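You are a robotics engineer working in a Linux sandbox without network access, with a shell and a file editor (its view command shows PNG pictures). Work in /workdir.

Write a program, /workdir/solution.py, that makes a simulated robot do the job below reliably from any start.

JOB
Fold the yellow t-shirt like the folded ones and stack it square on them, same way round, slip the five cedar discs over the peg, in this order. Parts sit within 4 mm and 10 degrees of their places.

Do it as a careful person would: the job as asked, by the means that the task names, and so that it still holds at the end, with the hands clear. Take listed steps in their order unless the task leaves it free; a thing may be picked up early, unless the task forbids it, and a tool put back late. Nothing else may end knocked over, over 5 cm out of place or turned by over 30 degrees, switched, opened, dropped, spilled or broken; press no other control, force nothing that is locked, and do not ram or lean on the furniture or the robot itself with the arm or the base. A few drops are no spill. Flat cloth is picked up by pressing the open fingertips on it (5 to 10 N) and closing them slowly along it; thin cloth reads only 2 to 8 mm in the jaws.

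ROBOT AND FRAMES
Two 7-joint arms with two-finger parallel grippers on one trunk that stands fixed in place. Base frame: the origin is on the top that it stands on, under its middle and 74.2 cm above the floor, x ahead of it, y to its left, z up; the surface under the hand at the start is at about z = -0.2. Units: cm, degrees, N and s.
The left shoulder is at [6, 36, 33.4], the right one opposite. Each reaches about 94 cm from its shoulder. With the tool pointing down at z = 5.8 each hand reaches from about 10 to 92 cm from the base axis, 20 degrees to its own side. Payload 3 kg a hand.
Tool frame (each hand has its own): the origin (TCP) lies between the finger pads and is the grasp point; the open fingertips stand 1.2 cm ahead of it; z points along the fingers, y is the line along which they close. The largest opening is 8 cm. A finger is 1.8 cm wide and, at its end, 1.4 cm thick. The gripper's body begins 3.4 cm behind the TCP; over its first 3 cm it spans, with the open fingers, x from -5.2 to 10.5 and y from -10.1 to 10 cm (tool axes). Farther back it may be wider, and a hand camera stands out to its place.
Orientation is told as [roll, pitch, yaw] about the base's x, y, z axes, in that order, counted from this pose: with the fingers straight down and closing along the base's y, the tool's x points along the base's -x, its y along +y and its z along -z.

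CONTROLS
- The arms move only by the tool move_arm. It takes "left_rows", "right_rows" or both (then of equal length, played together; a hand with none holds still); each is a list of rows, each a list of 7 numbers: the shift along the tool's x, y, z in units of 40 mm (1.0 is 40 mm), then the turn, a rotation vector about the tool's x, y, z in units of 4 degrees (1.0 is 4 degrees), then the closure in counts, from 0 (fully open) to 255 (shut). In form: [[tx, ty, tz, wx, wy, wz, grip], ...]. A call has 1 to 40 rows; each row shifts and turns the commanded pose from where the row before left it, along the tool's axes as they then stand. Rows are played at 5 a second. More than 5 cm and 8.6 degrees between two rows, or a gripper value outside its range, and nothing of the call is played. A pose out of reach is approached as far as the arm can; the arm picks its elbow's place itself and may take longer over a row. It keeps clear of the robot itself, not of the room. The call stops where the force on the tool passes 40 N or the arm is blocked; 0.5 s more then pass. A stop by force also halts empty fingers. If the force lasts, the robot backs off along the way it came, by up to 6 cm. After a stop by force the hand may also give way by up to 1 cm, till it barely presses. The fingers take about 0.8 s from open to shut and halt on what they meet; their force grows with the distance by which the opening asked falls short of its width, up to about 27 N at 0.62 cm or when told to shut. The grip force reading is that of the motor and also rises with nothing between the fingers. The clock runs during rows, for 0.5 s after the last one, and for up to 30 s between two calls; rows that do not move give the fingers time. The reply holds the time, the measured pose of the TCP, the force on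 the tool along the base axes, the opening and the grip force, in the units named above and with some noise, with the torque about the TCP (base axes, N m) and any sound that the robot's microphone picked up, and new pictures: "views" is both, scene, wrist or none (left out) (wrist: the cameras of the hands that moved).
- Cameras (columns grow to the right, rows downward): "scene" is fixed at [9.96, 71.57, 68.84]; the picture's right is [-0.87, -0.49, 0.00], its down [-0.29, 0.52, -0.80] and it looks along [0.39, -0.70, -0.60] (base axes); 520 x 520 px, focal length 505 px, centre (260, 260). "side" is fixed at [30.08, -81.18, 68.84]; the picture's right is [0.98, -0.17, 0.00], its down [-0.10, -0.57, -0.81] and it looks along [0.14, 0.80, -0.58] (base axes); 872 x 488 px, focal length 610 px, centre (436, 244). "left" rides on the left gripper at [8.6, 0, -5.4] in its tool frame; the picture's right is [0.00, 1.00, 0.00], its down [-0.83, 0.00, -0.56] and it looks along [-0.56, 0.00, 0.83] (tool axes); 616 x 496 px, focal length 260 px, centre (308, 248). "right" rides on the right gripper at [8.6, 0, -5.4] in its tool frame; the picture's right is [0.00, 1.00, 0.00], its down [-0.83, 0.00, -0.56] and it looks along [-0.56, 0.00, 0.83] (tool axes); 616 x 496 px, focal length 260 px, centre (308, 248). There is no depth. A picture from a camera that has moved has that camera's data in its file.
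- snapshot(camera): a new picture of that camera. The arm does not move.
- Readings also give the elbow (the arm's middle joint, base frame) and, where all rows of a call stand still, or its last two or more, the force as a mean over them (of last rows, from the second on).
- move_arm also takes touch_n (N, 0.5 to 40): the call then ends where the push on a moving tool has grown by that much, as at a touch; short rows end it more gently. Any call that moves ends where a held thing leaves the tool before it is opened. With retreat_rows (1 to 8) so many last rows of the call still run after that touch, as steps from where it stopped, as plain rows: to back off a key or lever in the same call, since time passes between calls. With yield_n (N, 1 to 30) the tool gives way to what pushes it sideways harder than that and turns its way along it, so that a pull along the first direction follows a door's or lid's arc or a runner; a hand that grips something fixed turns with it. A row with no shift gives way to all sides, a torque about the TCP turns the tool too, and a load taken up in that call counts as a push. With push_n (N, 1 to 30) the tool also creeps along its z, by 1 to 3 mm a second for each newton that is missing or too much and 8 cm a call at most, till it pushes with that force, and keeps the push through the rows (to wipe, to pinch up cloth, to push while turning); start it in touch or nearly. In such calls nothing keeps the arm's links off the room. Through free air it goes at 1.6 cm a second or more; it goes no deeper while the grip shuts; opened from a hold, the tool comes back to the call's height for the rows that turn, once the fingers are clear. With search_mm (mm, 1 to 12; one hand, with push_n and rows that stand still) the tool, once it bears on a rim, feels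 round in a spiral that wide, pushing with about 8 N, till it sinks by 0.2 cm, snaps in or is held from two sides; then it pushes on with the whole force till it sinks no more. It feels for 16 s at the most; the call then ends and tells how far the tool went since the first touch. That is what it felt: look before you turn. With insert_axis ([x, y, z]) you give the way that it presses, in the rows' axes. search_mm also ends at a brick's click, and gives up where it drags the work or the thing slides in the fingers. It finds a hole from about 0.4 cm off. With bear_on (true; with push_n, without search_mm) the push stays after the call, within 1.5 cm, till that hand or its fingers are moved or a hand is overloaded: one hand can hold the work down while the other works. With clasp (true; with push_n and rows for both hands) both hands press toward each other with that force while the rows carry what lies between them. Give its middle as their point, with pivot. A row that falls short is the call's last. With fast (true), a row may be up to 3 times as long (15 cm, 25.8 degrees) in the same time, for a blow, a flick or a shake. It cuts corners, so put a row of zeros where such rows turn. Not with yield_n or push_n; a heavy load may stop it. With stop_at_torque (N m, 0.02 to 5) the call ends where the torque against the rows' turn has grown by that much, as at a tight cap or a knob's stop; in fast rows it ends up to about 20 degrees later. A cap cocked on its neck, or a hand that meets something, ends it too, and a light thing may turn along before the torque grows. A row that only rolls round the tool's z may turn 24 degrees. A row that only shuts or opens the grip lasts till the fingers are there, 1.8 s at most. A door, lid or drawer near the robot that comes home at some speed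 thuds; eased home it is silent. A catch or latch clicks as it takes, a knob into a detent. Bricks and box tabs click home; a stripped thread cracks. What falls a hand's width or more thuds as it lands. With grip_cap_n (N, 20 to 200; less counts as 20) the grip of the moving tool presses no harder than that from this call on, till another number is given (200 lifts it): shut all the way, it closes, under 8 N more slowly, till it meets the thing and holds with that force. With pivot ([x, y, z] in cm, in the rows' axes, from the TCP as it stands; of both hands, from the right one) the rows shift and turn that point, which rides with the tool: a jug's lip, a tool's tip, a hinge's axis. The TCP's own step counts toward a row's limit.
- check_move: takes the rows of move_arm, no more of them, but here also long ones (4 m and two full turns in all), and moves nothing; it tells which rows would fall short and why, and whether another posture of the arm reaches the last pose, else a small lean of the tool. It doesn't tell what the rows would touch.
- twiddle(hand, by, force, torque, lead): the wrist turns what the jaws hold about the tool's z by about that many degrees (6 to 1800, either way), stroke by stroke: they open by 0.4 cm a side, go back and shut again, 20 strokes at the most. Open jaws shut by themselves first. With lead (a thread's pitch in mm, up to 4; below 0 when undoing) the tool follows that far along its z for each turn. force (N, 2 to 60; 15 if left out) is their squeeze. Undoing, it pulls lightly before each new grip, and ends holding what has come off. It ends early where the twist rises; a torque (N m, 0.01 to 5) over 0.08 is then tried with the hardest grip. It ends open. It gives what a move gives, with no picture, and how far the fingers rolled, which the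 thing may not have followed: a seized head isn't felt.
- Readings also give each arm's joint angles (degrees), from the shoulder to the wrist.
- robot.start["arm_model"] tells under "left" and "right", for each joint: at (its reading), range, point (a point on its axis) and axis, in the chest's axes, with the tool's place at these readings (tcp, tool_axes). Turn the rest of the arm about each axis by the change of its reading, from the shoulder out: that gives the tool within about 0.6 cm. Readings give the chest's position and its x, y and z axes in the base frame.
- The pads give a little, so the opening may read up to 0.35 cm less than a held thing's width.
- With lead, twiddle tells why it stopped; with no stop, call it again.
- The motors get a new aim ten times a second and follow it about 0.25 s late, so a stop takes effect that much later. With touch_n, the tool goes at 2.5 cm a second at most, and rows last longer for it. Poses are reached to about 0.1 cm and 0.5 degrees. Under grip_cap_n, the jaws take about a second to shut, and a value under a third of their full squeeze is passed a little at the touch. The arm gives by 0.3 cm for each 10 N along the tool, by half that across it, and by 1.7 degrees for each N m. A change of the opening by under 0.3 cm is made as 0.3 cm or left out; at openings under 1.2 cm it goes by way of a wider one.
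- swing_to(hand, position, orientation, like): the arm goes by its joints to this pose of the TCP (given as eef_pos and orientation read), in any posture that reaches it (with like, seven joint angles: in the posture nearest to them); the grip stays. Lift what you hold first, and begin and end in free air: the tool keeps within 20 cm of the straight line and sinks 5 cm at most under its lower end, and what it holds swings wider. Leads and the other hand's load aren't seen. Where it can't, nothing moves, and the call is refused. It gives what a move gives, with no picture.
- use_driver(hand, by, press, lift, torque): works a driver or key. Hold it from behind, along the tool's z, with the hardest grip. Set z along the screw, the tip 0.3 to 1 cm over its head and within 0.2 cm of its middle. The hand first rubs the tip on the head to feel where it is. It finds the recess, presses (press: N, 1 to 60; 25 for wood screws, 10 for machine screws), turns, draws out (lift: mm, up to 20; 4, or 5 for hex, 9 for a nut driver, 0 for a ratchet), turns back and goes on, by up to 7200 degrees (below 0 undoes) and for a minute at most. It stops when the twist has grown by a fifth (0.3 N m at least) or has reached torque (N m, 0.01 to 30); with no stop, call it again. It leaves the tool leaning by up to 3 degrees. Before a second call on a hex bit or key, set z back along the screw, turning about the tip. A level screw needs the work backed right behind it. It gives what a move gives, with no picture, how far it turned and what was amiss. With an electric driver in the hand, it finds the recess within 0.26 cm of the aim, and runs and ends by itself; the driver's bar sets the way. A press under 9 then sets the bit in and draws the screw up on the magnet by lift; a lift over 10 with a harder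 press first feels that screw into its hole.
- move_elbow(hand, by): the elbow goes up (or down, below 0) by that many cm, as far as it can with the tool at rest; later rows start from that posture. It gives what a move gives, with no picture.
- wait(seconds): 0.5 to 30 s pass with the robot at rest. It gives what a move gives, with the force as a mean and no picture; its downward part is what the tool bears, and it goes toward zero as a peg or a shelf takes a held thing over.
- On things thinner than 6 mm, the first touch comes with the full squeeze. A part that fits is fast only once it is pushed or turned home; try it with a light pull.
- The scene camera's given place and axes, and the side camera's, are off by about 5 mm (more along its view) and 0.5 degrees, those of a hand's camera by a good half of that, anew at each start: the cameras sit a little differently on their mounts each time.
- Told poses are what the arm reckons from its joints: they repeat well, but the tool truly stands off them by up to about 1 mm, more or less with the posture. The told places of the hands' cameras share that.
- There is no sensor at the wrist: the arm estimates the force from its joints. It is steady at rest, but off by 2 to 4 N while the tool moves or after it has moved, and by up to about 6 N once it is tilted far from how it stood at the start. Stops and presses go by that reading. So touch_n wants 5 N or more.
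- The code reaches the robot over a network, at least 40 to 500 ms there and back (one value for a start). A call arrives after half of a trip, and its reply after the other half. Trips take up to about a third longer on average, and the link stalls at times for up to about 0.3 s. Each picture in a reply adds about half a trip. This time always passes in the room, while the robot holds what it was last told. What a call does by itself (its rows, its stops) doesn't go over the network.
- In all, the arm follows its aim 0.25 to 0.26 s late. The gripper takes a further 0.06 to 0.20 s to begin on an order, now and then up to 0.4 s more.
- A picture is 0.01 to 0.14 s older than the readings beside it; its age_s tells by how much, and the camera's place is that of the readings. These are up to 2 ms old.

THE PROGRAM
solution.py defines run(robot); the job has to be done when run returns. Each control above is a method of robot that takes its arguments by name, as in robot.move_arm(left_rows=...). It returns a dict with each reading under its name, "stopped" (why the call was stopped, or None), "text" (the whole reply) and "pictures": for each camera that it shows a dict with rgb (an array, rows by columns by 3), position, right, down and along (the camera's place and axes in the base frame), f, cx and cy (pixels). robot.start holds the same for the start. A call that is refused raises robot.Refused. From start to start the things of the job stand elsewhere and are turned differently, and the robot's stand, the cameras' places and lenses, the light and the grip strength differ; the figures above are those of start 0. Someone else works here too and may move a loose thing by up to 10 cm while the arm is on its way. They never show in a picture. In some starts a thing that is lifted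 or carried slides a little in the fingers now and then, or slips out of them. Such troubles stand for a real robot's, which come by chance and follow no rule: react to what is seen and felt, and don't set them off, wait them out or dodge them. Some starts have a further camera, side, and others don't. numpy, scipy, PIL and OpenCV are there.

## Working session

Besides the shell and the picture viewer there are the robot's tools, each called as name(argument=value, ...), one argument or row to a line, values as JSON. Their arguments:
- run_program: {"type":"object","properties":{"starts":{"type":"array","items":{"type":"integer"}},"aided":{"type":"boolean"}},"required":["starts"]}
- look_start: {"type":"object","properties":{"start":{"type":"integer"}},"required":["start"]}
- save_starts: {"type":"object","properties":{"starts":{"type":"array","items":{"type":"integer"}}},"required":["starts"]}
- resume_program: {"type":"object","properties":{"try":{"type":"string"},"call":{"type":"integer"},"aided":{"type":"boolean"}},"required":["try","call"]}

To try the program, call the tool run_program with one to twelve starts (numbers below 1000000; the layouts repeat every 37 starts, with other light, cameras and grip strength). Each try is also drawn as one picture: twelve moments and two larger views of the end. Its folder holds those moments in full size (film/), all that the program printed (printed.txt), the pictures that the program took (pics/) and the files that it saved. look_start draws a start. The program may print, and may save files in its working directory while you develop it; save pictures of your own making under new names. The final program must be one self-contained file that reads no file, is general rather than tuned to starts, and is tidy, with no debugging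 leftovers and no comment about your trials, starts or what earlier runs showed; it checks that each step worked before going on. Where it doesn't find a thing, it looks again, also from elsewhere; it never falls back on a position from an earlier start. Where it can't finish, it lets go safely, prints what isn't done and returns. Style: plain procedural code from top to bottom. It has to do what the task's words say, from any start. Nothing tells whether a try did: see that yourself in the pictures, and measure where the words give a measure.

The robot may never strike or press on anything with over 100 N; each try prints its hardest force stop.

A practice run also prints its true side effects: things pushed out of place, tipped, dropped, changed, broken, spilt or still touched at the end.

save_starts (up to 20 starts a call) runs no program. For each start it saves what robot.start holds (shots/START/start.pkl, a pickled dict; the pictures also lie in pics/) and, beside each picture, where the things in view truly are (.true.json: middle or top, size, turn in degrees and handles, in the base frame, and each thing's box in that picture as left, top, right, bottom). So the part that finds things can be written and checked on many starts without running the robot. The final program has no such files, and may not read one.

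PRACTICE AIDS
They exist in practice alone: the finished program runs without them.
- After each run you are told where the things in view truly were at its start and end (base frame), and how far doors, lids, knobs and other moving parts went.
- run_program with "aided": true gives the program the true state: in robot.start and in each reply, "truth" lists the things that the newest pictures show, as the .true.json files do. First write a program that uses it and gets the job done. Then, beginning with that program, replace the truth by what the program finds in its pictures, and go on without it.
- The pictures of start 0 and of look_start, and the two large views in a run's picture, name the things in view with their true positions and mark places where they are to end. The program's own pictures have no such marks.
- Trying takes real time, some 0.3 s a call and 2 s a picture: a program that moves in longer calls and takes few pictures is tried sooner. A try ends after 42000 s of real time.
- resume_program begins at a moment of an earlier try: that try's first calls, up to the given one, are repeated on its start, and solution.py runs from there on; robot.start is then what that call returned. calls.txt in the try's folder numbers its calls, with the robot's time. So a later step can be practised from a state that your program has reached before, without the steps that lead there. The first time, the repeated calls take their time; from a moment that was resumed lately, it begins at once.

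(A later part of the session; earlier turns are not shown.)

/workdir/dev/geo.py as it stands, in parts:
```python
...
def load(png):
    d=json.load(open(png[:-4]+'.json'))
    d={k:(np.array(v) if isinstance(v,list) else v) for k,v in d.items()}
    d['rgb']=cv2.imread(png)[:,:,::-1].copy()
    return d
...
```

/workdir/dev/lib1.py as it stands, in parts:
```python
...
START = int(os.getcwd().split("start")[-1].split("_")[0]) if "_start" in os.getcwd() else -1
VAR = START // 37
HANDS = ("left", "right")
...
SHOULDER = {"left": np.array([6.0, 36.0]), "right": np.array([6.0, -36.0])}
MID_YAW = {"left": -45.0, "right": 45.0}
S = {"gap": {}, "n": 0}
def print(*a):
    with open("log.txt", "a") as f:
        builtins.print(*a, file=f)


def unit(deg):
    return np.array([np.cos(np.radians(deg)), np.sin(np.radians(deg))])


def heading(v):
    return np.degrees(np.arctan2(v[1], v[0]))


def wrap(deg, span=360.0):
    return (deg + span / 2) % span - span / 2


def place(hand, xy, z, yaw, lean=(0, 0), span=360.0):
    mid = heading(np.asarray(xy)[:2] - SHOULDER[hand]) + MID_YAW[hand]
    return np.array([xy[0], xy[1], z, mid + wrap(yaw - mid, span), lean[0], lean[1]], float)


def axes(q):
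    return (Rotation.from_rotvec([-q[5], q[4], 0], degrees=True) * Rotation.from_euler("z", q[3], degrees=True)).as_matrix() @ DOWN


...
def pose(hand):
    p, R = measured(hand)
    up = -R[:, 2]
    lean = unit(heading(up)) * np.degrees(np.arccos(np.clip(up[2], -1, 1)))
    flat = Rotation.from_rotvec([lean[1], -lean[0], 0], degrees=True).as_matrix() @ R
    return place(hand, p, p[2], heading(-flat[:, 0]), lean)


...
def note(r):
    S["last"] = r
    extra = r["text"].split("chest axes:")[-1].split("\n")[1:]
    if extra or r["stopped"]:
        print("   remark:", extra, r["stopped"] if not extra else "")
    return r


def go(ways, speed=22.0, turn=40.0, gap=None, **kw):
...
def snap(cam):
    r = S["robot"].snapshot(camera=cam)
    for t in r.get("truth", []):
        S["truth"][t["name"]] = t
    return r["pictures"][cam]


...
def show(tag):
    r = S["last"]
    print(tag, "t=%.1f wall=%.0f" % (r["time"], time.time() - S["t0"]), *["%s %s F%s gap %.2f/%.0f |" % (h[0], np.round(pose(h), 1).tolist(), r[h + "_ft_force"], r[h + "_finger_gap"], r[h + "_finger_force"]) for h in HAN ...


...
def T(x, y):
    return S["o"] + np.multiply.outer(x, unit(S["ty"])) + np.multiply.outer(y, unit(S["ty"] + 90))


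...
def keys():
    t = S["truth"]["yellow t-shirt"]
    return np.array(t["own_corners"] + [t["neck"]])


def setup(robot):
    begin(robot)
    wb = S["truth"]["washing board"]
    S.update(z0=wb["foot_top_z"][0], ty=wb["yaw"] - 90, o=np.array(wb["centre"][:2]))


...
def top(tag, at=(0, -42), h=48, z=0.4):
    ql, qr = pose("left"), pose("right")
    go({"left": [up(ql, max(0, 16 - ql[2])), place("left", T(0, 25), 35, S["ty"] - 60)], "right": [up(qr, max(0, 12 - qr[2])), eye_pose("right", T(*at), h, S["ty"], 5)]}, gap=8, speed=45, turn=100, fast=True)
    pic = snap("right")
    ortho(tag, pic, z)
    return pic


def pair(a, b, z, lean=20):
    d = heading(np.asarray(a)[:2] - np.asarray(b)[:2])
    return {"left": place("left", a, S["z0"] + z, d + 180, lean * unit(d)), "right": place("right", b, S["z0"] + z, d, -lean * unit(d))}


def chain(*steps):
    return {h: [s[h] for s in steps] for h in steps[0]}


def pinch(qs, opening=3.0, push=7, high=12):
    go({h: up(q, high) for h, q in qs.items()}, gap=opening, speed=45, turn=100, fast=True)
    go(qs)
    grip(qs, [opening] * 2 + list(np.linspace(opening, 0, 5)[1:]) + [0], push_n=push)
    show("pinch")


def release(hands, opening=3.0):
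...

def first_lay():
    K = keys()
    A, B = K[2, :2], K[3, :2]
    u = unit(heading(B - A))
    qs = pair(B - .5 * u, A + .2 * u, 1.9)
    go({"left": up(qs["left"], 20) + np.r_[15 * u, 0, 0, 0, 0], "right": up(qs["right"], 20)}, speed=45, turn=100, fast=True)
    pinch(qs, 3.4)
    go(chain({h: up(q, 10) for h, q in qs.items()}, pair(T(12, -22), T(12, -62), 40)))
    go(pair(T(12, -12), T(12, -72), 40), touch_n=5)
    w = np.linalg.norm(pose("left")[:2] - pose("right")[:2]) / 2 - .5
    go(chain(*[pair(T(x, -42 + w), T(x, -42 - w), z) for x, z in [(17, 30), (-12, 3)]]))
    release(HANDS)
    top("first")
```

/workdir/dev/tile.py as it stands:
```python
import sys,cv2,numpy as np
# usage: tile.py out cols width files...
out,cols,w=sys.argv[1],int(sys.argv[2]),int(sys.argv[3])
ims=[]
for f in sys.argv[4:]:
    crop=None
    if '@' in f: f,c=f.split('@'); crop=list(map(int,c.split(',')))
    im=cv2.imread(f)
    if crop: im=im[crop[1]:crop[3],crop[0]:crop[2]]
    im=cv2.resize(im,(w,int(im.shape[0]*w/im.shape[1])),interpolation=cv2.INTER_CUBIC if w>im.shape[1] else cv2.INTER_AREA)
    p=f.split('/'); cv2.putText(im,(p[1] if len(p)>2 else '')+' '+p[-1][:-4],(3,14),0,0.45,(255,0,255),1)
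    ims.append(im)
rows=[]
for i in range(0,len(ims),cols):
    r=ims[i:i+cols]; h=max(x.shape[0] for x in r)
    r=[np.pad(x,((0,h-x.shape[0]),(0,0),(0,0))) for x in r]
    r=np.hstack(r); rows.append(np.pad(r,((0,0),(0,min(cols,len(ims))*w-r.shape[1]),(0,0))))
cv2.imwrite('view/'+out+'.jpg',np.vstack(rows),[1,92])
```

View /workdir/view/a.jpg

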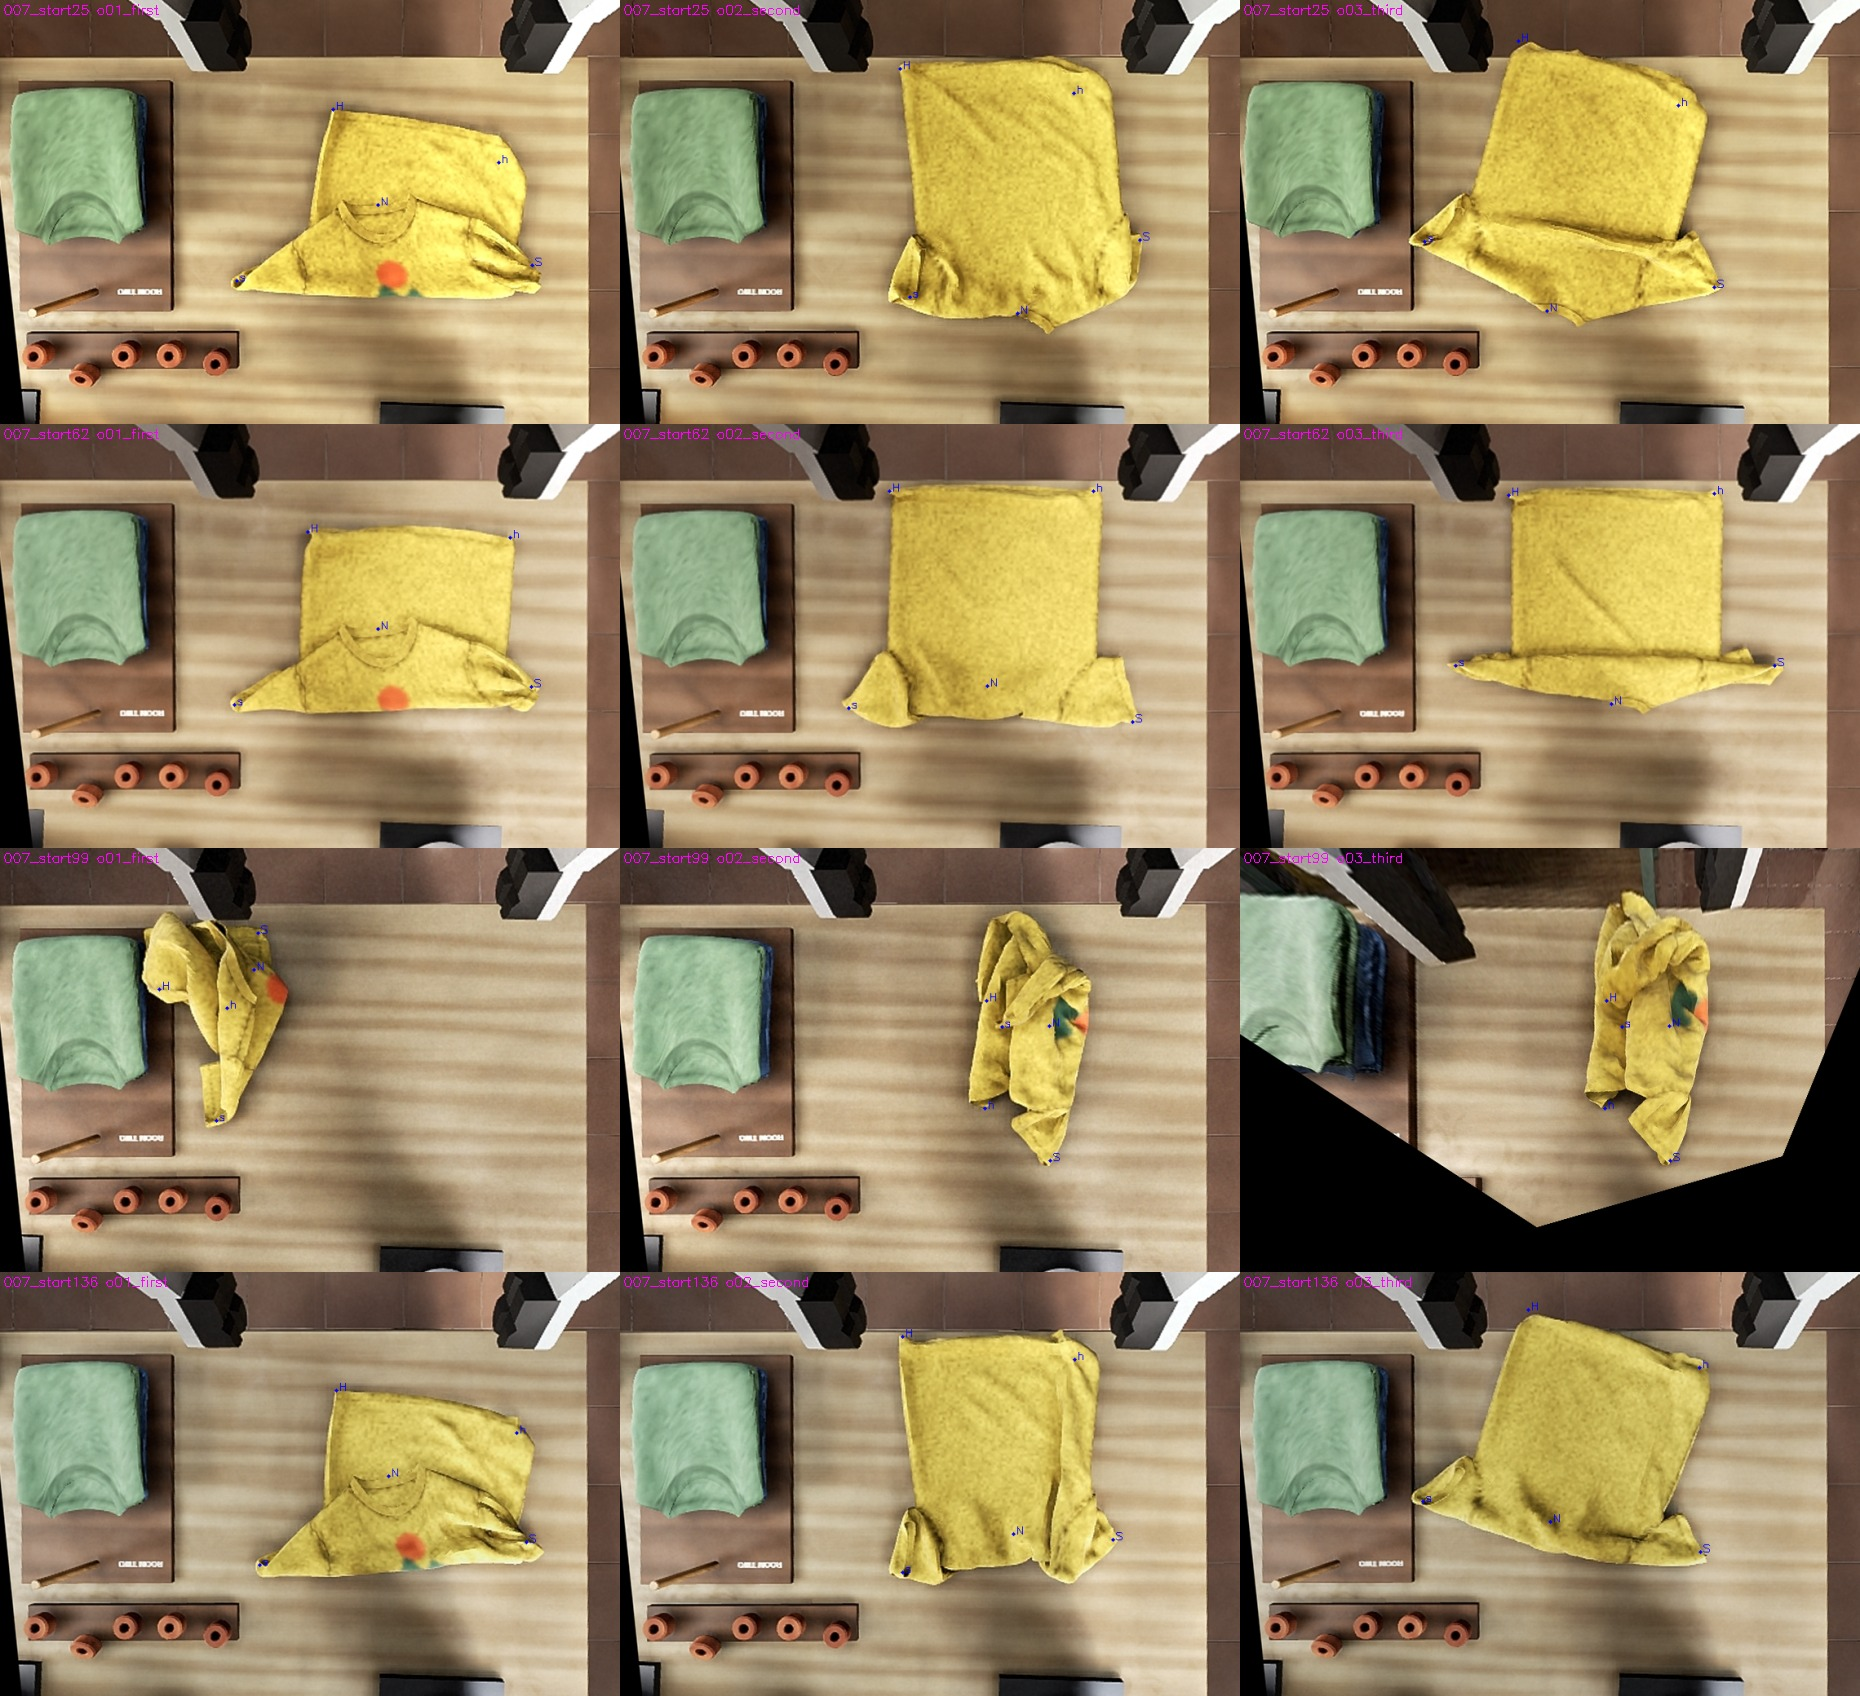

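```bash
cd /workdir; head -3 runs/007_start99/log.txt | cut -c1-250
cat > dev/e5.py <<'E'

def wrist_dist(h, q):
    z = axes(q)[:, 2]
    e = np.r_[unit(heading(q[:2] - 20.7 * z[:2] - SHOULDER[h])), 0]
    e = e - z * (e @ z); e /= np.linalg.norm(e)
    return np.linalg.norm(q[:3] - 20.7 * z - 8.8 * e - np.r_[SHOULDER[h], 33.4])


def run(robot):
    setup(robot)
    rng = np.random.default_rng(START)
    home = {"left": place("left", (48, 30), 30, -30), "right": place("right", (48, -45), 30, 30)}
    go(home, gap=3)
    like = {h: S["last"][h + "_joint angles"] for h in HANDS}
    data = []
    while len(data) < 240 and time.time() - S["t0"] < 420:
        c = np.array([rng.uniform(25, 65), rng.uniform(-55, 20)])
        d = 90 + rng.uniform(-100, 100)
        z = rng.choice([17, 17, 17, 40])
        lean = rng.choice([0, 10, 20, 30])
        far, near = [pair(c + w * unit(d), c - w * unit(d), z, lean) for w in (21, 4)]
        if not all(26 < wrist_dist(h, p[h]) < 69 and abs(p[h][3] - heading(p[h][:2] - SHOULDER[h]) - MID_YAW[h]) < 150 and p[h][0] > 22 for p in (far, near) for h in HANDS):
            continue
        for stage, p in enumerate((far, near)):
            ok = go(p, speed=60 if stage == 0 else 10, turn=110, fast=True)
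            r = S["last"]
            data.append(dict(stage=stage, ok=ok, goal=p, pose={h: pose(h) for h in HANDS}, joints={h: r[h + "_joint angles"] for h in HANDS}, text=r["text"]))
            if not ok:
                break
        if stage:
            go(far, speed=60, turn=110, fast=True)
        if not go(home, speed=60, turn=110, fast=True):
            print("STUCK")
            for h in HANDS + HANDS:
                try:
                    note(robot.swing_to(hand=h, position=home[h][:3].tolist(), orientation=[0, 0, float(home[h][3])], like=like[h]))
                except robot.Refused as e:
                    print("refused", e)
        pickle.dump(data, open("data.pkl", "wb"))
E
cat dev/lib1.py dev/e5.py > solution.py
```

```text
pinch t=12.5 wall=97 l [46.9, -26.1, 1.1, -45.0, -14.2, 14.5] F[-1.0, -2.4, 7.6] gap 0.24/15 | r [60.7, -39.5, 1.2, 134.8, 14.0, -13.8] F[-0.5, -1.8, 7.0] gap 0.73/6 |
   remark: ["stopped in row 2 (right hand): the force on the tool changed by as much as was asked; the commanded pose now lies on the row's line, as far along as the tool got"] 
   first open 0.25 top 8.4 [[8.4, -9.5], [5.4, -19.8], [17.0, -24.5], [-11.8, -18.2], [11.3, -23.9]]
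```

run_program(
  starts=[14,9,6],
  aided=true,
)

```text
start 14: the program ran to its end; ended at 686 s after 317 calls; force stops 0; side effects: none; picture: runs/008_start14/film.png
truly, at the start (base frame, cm): yellow t-shirt middle [23.5, -66.8, 2.6], its own corners (two of the hem, then the upper outer ends) [[20.1, -67.3, 0.4], [22.5, -68.5, -0.3], [27.6, -76.4, -0.4], [22.7, -56.5, -0.3]], the middle of its top edge [28.1, -66.0, -0.3], 21% lying open; cedar disc middle [6.8, -15.3, 1.1], turned -178.0 degrees; cedar disc middle [8.1, -9.3, 1.1], turned -166.0 degrees; cedar disc middle [11.4, -4.3, 1.1], turned 76.0 degrees; cedar disc middle [13.0, 2.1, 1.1], turned 76.0 degrees; cedar disc middle [12.7, 7.8, 1.1], turned 160.0 degrees; folded green t-shirt middle [39.4, -6.2, 3.4], turned 77.0 degrees; folded blue t-shirt middle [39.7, -5.4, 1.3], turned 74.0 degrees; washing board middle [35.5, -4.7, 4.3], turned 76.0 degrees; orange towel middle [52.7, 18.6, 2.0], its own corners [[55.0, 26.4, 0.0], [42.7, 19.2, 1.0], [60.2, 11.6, -0.2], [50.9, 25.3, 4.9]], 24% lying open
truly, at the end (base frame, cm): yellow t-shirt middle [23.5, -66.8, 2.6], its own corners (two of the hem, then the upper outer ends) [[20.1, -67.3, 0.4], [22.5, -68.5, -0.3], [27.6, -76.4, -0.4], [22.7, -56.5, -0.3]], the middle of its top edge [28.1, -66.0, -0.3], 21% lying open; cedar disc middle [6.8, -15.3, 1.1], turned -178.0 degrees; cedar disc middle [8.1, -9.3, 1.1], turned -166.0 degrees; cedar disc middle [11.4, -4.3, 1.1], turned 76.0 degrees; cedar disc middle [13.0, 2.1, 1.1], turned 76.0 degrees; orange towel middle [52.7, 18.6, 2.0], its own corners [[55.0, 26.4, 0.0], [42.7, 19.2, 1.0], [60.2, 11.6, -0.2], [50.9, 25.3, 4.9]], 24% lying open

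start 9: the program ran to its end; ended at 674 s after 325 calls; force stops 0; side effects: none; picture: runs/008_start9/film.png
truly, at the start (base frame, cm): yellow t-shirt middle [36.7, -63.5, 2.9], its own corners (two of the hem, then the upper outer ends) [[33.4, -64.3, 0.7], [35.9, -65.2, 0.0], [41.6, -72.7, -0.1], [35.0, -53.3, 0.0]], the middle of its top edge [41.2, -62.2, 0.0], 21% lying open; cedar disc middle [6.8, -15.6, 1.2], turned 154.0 degrees; cedar disc middle [12.0, -9.1, 1.4], turned 40.0 degrees; cedar disc middle [11.4, -2.9, 1.4], turned 85.0 degrees; cedar disc middle [13.8, -15.9, 1.2], turned 76.0 degrees; cedar disc middle [9.3, 12.1, 1.2], turned 129.0 degrees; folded green t-shirt middle [39.0, -2.6, 3.7], turned 85.0 degrees; folded blue t-shirt middle [39.2, -1.7, 1.6], turned 83.0 degrees; orange towel middle [48.5, 24.0, 2.3], its own corners [[49.7, 31.9, 0.3], [38.6, 23.1, 1.3], [57.0, 18.1, 0.1], [45.8, 30.3, 5.2]], 24% lying open; washing board middle [35.0, -1.7, 4.6], turned 84.0 degrees
truly, at the end (base frame, cm): yellow t-shirt middle [36.7, -63.5, 2.9], its own corners (two of the hem, then the upper outer ends) [[33.4, -64.3, 0.7], [35.9, -65.2, 0.0], [41.6, -72.7, -0.1], [35.0, -53.3, 0.0]], the middle of its top edge [41.2, -62.2, 0.0], 21% lying open; cedar disc middle [6.8, -15.6, 1.2], turned 154.0 degrees; cedar disc middle [12.0, -9.1, 1.4], turned 40.0 degrees; cedar disc middle [11.4, -2.9, 1.4], turned 85.0 degrees; cedar disc middle [13.8, -15.9, 1.2], turned 76.0 degrees; cedar disc middle [9.3, 12.1, 1.2], turned 129.0 degrees; orange towel middle [48.5, 24.0, 2.3], its own corners [[49.7, 31.9, 0.3], [38.6, 23.1, 1.3], [57.0, 18.1, 0.1], [45.8, 30.3, 5.2]], 24% lying open; folded green t-shirt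 middle [39.0, -2.6, 3.7], turned 85.0 degrees; folded blue t-shirt middle [39.2, -1.7, 1.6], turned 83.0 degrees

start 6: the program ran to its end; ended at 676 s after 331 calls; force stops 0; side effects: none; picture: runs/008_start6/film.png
truly, at the start (base frame, cm): yellow t-shirt middle [35.0, -57.4, 2.6], its own corners (two of the hem, then the upper outer ends) [[31.6, -57.5, 0.4], [33.9, -58.9, -0.3], [37.9, -67.4, -0.3], [35.6, -47.1, -0.3]], the middle of its top edge [39.7, -57.1, -0.3], 22% lying open; cedar disc middle [11.7, -15.9, 1.2], turned 86.0 degrees; cedar disc middle [12.2, -9.3, 1.2], turned 86.0 degrees; cedar disc middle [12.7, -2.7, 1.2], turned 86.0 degrees; cedar disc middle [13.2, 3.9, 1.2], turned 86.0 degrees; cedar disc middle [13.6, 10.5, 1.2], turned 86.0 degrees; folded green t-shirt middle [40.7, 0.0, 3.5], turned 87.0 degrees; folded blue t-shirt middle [40.9, 0.8, 1.4], turned 85.0 degrees; washing board middle [36.7, 0.8, 4.4], turned 86.0 degrees; orange towel middle [49.5, 26.8, 2.1], its own corners [[50.4, 34.8, 0.1], [39.6, 25.6, 1.0], [58.1, 21.2, -0.1], [46.5, 33.1, 4.9]], 24% lying open
truly, at the end (base frame, cm): yellow t-shirt middle [35.0, -57.4, 2.6], its own corners (two of the hem, then the upper outer ends) [[31.6, -57.5, 0.4], [33.9, -58.9, -0.3], [37.9, -67.4, -0.3], [35.6, -47.1, -0.3]], the middle of its top edge [39.7, -57.1, -0.3], 22% lying open; cedar disc middle [11.7, -15.9, 1.2], turned 86.0 degrees; cedar disc middle [12.2, -9.3, 1.2], turned 86.0 degrees; cedar disc middle [12.7, -2.7, 1.2], turned 86.0 degrees; cedar disc middle [13.2, 3.9, 1.2], turned 86.0 degrees; cedar disc middle [13.6, 10.5, 1.2], turned 86.0 degrees; orange towel middle [49.5, 26.8, 2.1], its own corners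 [[50.4, 34.8, 0.1], [39.6, 25.6, 1.0], [58.1, 21.2, -0.1], [46.5, 33.1, 4.9]], 24% lying open; folded green t-shirt middle [40.7, 0.0, 3.5], turned 87.0 degrees; folded blue t-shirt middle [40.9, 0.8, 1.4], turned 85.0 degrees; washing board middle [36.7, 0.8, 4.4], turned 86.0 degrees
```

```bash
cd /workdir; grep -c STUCK runs/008*/log.txt; grep -h refused runs/008*/log.txt | sort | uniq -c | cut -c1-200| head -5; cat > dev/fk.py <<'E'
import pickle,numpy as np
from scipy.spatial.transform import Rotation as Ro
AM=pickle.load(open('/workdir/shots/0/start.pkl','rb'))['arm_model']
def fk(h,j):
    m=AM[h]; P=np.array(m['point']+[m['tcp']]); A=np.array(m['axis']+m['tool_axes'])
    for i in range(7):
        R=Ro.from_rotvec(A[i]/np.linalg.norm(A[i])*(j[i]-m['at'][i]),degrees=True)
        P[i+1:]=P[i]+R.apply(P[i+1:]-P[i]); A[i+1:]=R.apply(A[i+1:])
    return P+[0,0,33.4],A
E
cat > dev/t.py <<'E'
import sys,glob; sys.path.insert(0,'dev')
from fk import *
from lib1 import unit,heading,wrap,axes,SHOULDER,HANDS
np.set_printoptions(precision=1,suppress=True,linewidth=200)
D=sum([pickle.load(open(f,'rb')) for f in glob.glob('runs/008*/data.pkl')],[])
print(len(D),[(s,o,sum(d['stage']==s and d['ok']==o for d in D)) for s in (0,1) for o in (0,1)])
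print([l for l in [d for d in D if not d['ok']][0]['text'].split('\n') if 'row' in l or 'arm' in l])
import collections
tab=collections.defaultdict(list); sw=[]
for d in D:
    l,r=d['pose']['left'],d['pose']['right']
    if d['stage']==1:
        g=d['goal']; ang=heading(g['left'][:2]-g['right'][:2]); lean=round(np.hypot(*g['left'][4:]))
        tab[(lean,int(round(wrap(ang-90)/30)*30))].append(round(np.linalg.norm(l[:2]-r[:2])))
    s=[]
    for h in HANDS:
        P,A=fk(h,d['joints'][h]); u=P[5]-P[0]; u/=np.linalg.norm(u); side=np.cross([0,0,1],u); side/=np.linalg.norm(side); e=P[3]-P[0]
        s.append(np.degrees(np.arctan2(e@side,e@np.cross(u,side))))
    sw.append(s)
for k in sorted(tab): print(k,sorted(tab[k]))
print(np.percentile(sw,[0,5,25,50,75,95,100],axis=0).T)
E
python3 dev/t.py
```

```text
runs/008_start14/log.txt:0
runs/008_start6/log.txt:0
runs/008_start9/log.txt:0
485 [(0, 0, np.int64(3)), (0, 1, np.int64(241)), (1, 0, np.int64(73)), (1, 1, np.int64(168))]
['right hand out of reach, approached as far as the arm can: row 6 (row 6: the arm would meet the other arm; short by 0.9 cm and 0.0 degrees)']
(0, -90) [16, 20, 20, 24]
(0, -60) [11, 11, 11, 12, 13, 13, 15, 15, 15]
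(0, -30) [10, 10, 10, 10, 10, 10, 11, 12, 14, 14, 16]
(0, 0) [10, 10, 10, 10, 10, 10, 10, 10, 10, 10, 12, 12, 12, 13, 13, 13]
(0, 30) [10, 10, 10, 10, 10, 10, 10, 10, 12, 13, 13]
(0, 60) [10, 10, 10, 12, 13, 17, 20, 20, 21, 28]
(0, 90) [14, 20, 20, 20, 22]
(10, -90) [9]
(10, -60) [8, 8, 8, 9, 9, 9, 9]
(10, -30) [8, 9, 9, 9]
(10, 0) [8, 8, 8, 8, 8, 8, 8, 8, 8, 9, 9, 9, 9, 9, 9, 9, 13]
(10, 30) [8, 8, 8, 8, 9, 9, 9, 9, 9, 9, 9, 9, 9, 9, 9, 9, 9, 9, 9, 9, 9, 9, 9, 9, 9, 9, 9]
(10, 60) [9, 9, 9, 9, 12, 13, 14]
(10, 90) [13, 15]
(20, -60) [8, 8]
(20, -30) [8, 8, 8, 8, 8, 8, 8, 8, 8, 8, 8, 8]
(20, 0) [8, 8, 8, 8, 8, 8, 8, 8, 8, 8, 8, 8, 8, 8, 8, 8, 8, 8, 8, 8, 8]
(20, 30) [8, 8, 8, 8, 8, 8, 8, 8, 8, 8, 8]
(20, 60) [8, 8, 8, 8, 8, 8, 8, 8, 8, 8]
(20, 90) [8]
(30, -60) [8]
(30, -30) [8, 8, 8, 8, 8, 8, 8, 8, 8, 8, 8]
(30, 0) [8, 8, 8, 8, 8, 8, 8, 8, 8, 8, 8, 8, 8, 8, 8, 8, 8]
(30, 30) [8, 8, 8, 8, 8, 8, 8, 8, 8, 8, 8, 8, 8, 8]
(30, 60) [8, 8, 8, 8, 8, 8, 8]
(30, 90) [8, 8, 8]
[[-50.1 -25.    4.2  39.6  62.1  80.1 103. ]
 [-98.2 -79.4 -66.2 -44.6  -6.7  17.6  48.8]]
```

```bash
cd /workdir; ls runs/005_start12/pics/*.png runs/005_start8/pics/*.png runs/008_start9/film; python3 dev/tile.py a 3 600 $(ls runs/005_start12/pics/*scene.png | sed -n 2p) $(ls runs/005_start8/pics/*scene.png | sed -n 2p) $(ls runs/005_start7/pics/*scene.png | sed -n 2p); cat >> dev/t.py <<'E'
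print(np.array(sw)[:60].T.round())
print([ (round(np.linalg.norm(d['pose']['left'][:2]-d['pose']['right'][:2])),round(np.hypot(*d['goal']['left'][4:]))) for d in D[:20]])
E
python3 dev/t.py | tail -8
```

```text
runs/005_start12/pics/000_left.png
runs/005_start12/pics/000_right.png
runs/005_start12/pics/000_scene.png
runs/005_start12/pics/000_side.png
runs/005_start12/pics/005_scene.png
runs/005_start12/pics/008_scene.png
runs/005_start12/pics/009_side.png
runs/005_start12/pics/010_left.png
runs/005_start8/pics/000_left.png
runs/005_start8/pics/000_right.png
runs/005_start8/pics/000_scene.png
runs/005_start8/pics/000_side.png
runs/005_start8/pics/005_scene.png
runs/005_start8/pics/008_scene.png
runs/005_start8/pics/009_side.png
runs/005_start8/pics/010_left.png

runs/008_start9/film:
00_0s.png
01_27s.png
02_67s.png
03_93s.png
04_120s.png
05_151s.png
06_216s.png
07_273s.png
08_339s.png
09_419s.png
10_577s.png
11_674s.png
(30, 90) [8, 8, 8]
[[-50.1 -25.    4.2  39.6  62.1  80.1 103. ]
 [-98.2 -79.4 -66.2 -44.6  -6.7  17.6  48.8]]
[[ 73.  68.  70.  67.  64.  93.  61.  60.  33.  45.  31.  43.  62.  61.   2. -12.  65.  63.  14.  26.  46.  54.  33.  29.   9.   9.   3.   5.  -2.  73.  64.  62.  64.  64.  26. -14.  75.  73.  85.
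   78.  79.  65.  79.  78.  73.  71.  50.  34.  66.  64.  80.  79.  53.  49.  40.  40.  45.  46.  43.  36.]
 [ -6.  12.  -1.  -0.  -0.  -1.   3.  12.  23.   5.  15.  -0.   3.   0.  -0.  -1.  -1.   1.   1. -69. -79. -79. -64. -66. -75. -75. -65. -61.  17.  29.  -7. -22.  -3. -10. -20.  -1.  11.  22.  15.
   15. -14. -14.  -8. -14. -11. -16.  -1.  -0.   0.  -8. -13.  -9.  25.  -5.  -6. -15. -13. -15. -31. -30.]]
[(42, 20), (8, 20), (42, 0), (20, 0), (42, 10), (9, 10), (42, 20), (8, 20), (42, 30), (8, 30), (42, 30), (8, 30), (42, 10), (9, 10), (42, 30), (8, 30), (42, 0), (14, 0), (42, 10), (13, 10)]
```

View /workdir/view/a.jpg

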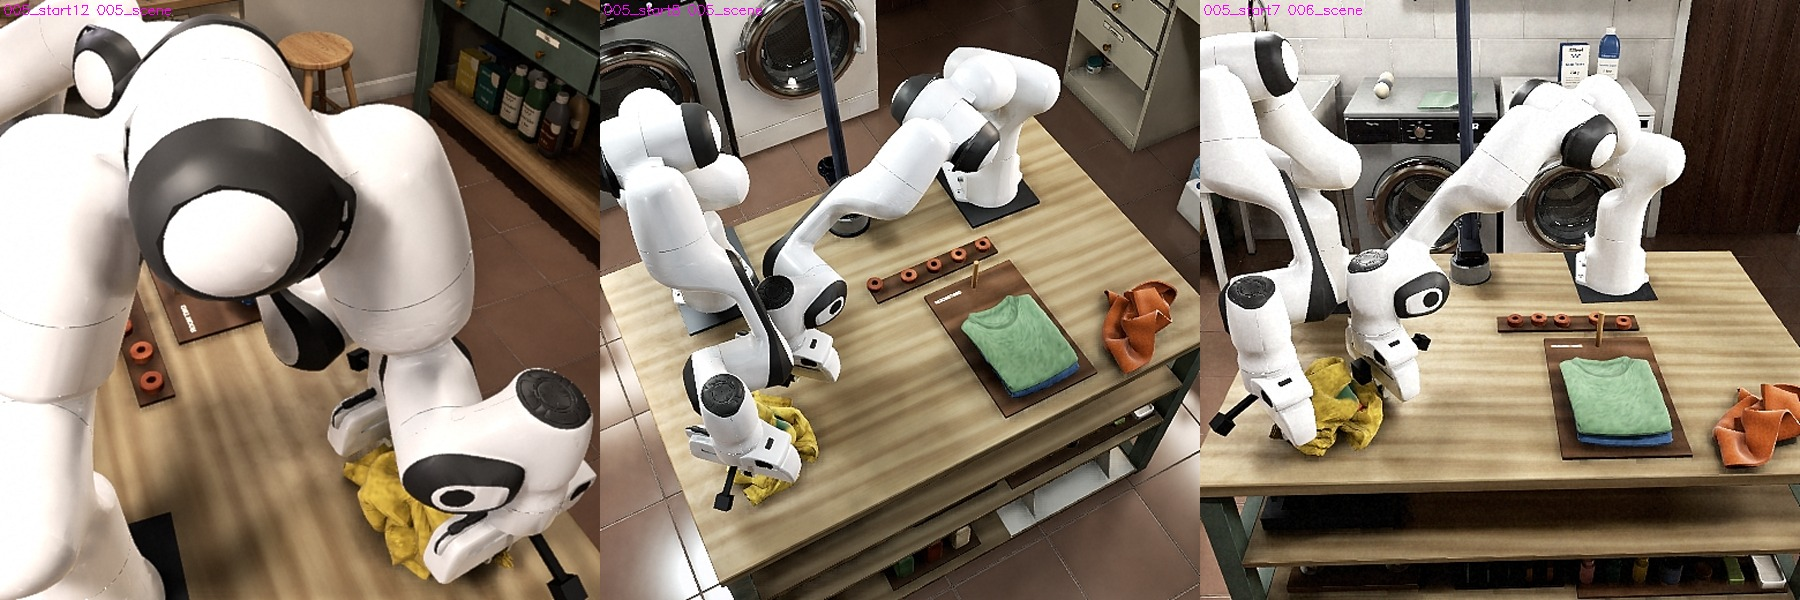

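```bash
cd /workdir
python3 - <<'E'
s=open('dev/lib1.py').read()
s=s.replace('''    extra = r["text"].split("chest axes:")[-1].split("\\n")[1:]''','''    extra = [l[:130] for l in r["text"].split("chest axes:")[-1].split("\\n")[1:] if "so far" not in l]''')
s=s.replace('''def pair(a, b, z, lean=20):
    d = heading(np.asarray(a)[:2] - np.asarray(b)[:2])
    return {"left": place("left", a, S["z0"] + z, d + 180, lean * unit(d)), "right": place("right", b, S["z0"] + z, d, -lean * unit(d))}''','''def pair(a, b, z, lean=20, roll=np.zeros(2)):
    d = heading(np.asarray(a)[:2] - np.asarray(b)[:2])
    return {"left": place("left", a, S["z0"] + z, d + 180, roll + lean * unit(d)), "right": place("right", b, S["z0"] + z, d, roll - lean * unit(d))}''')
s=s.replace('''def first_lay():
''','''def elbow_out():
    r = S["robot"].swing_to(hand="right", position=[48.0, -45.0, 30.0], orientation=[0.0, 0.0, 30.0], like=[-70, 30, 55, 125, -35, 40, -20])
    note(r)
    print("elbow", r["right_elbow"], r["right_joint angles"], r["time"])


def first_lay():
    elbow_out()
''')
s=s.replace('''gap %.2f/%.0f |" % (h[0], np.round(pose(h), 1).tolist(), r[h + "_ft_force"],''','''E%s gap %.2f/%.0f |" % (h[0], np.round(pose(h), 1).tolist(), r[h + "_ft_force"], np.round(r[h + "_elbow"]).tolist(),''')
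open('dev/lib1.py','w').write(s)
E
cat > dev/e6.py <<'E'

def frame():
    K = keys()[:, :2]
    o = (K[0] + K[1]) / 2
    v = unit(heading(K[4] - o))
    return o, v, np.linalg.norm(K[4] - o)


def order(a, b):
    return (a, b) if (a - b) @ unit(120) > 0 else (b, a)


def dfold(a, b, n, h=17, roll=25):
    a, b = order(a, b)
    pinch(pair(a, b, 1.8, 10), 3.0)
    P = lambda d, z, r=0: pair(a + d * n, b + d * n, z, 10, r * n)
    go(chain(P(-2, 5), P(-h + 2, h + 2)))
    snap("left"); snap("scene")
    go(chain(P(-h + 2, h), P(-4, 6, roll), P(0, 2.2, roll)), speed=15)
    show("dfold")
    release(HANDS)


def run(robot):
    setup(robot)
    first_lay()
    K = keys()[:, :2]
    if VAR % 4 < 2:
        a = K[3] + 7 * unit(heading(K[4] - K[3])) - 1.0 * unit(S["ty"])
        b = K[0] + 1.5 * unit(heading(K[4] - K[0]))
        pinch(pair(a, b, 1.8), 3.0)
        P = lambda x, z, w=15.5, l=15: pair(T(x, -40 + w), T(x, -40 - w), z, l)
        go(chain(pair(a, b, 14), P(15, 45, 13)))
        go(P(15, 45, 19), touch_n=5)
        w = np.linalg.norm(pose("left")[:2] - pose("right")[:2]) / 2 - .4
        show("stretch %.1f" % (2 * w)); snap("scene"); snap("side")
        go(chain(P(29, 44, w), P(-13, 2.5, w)))
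    else:
        a, b = K[0], K[1]
        u = unit(heading(a - b)); n = unit(heading(a - b) + 90)
        a, b = a - 1.2 * u + 0.8 * n, b + 1.2 * u + 0.8 * n
        w = np.linalg.norm(a - b) / 2
        pinch(pair(a, b, 1.8), 3.0)
        P = lambda x, z, l=20: pair(T(x, -38 + w), T(x, -38 - w), z, l)
        go(chain(P(8, 14), P(25, 46), P(30, 44), P(30, 35)))
        show("hang"); snap("scene"); snap("side")
        go(chain(P(15, 35), P(-18, 2.5, 10)))
    release(HANDS)
    top("second")
    o, v, L = frame()
    u = unit(heading(v) + 90)
    if VAR % 4 == 0:
        dfold(o + 9.4 * u + 1.2 * v, o + 9.4 * u + 37.3 * v, u)
    else:
        a, b = order(o + 9.4 * u + 1.2 * v, o + 9.4 * u + 37.3 * v)
        pinch(pair(a, b, 1.8, 10), 3.0)
        d = S["ty"] + 70
        turn = d - heading(a - b)
        u, v = unit(heading(u) + turn), unit(heading(v) + turn)
        o = T(2, -40) - 20 * v
        a2, b2 = order(o + 9.4 * u + 1.2 * v, o + 9.4 * u + 37.3 * v)
        P = lambda d, z, r=0: pair(a2 + d * u, b2 + d * u, z, 10, r * u)
        back = 30 if u @ unit(S["ty"]) < 0 else 24
        go(chain(pair(a, b, 20, 10), P(-back, 40)))
        snap("scene"); snap("left")
        go(chain(P(-back, back + 1), P(-4, 6, 25), P(0, 2.2, 25)), speed=18)
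        release(HANDS)
    top("d1")
    dfold(o - 9.4 * u + 1.2 * v, o - 9.4 * u + 37.3 * v, -u)
    top("d2")
    a, b = o + 17.5 * v + 7.5 * u, o + 17.5 * v - 7.5 * u
    a, b = b, a
    print("cross heading", heading(a - b))
    pinch(pair(a, b, 2.0), 3.0)
    P = lambda x, z, r=0: pair(T(x, 7), T(x, -8), 4.9 + z, 20, r * unit(S["ty"]))
    go(chain(pair(a, b, 32), P(-6, 32)))
    snap("scene"); snap("side"); snap("left")
    go(chain(P(-8, 25), P(11, 6.5, 25), P(15.5, 2.6, 25)), speed=15)
    release(HANDS)
    top("stack", (4, -8), 40, 5.5)
    snap("scene"); snap("side")
E
cat dev/lib1.py dev/e6.py > solution.py
```

```text
(no output)
```

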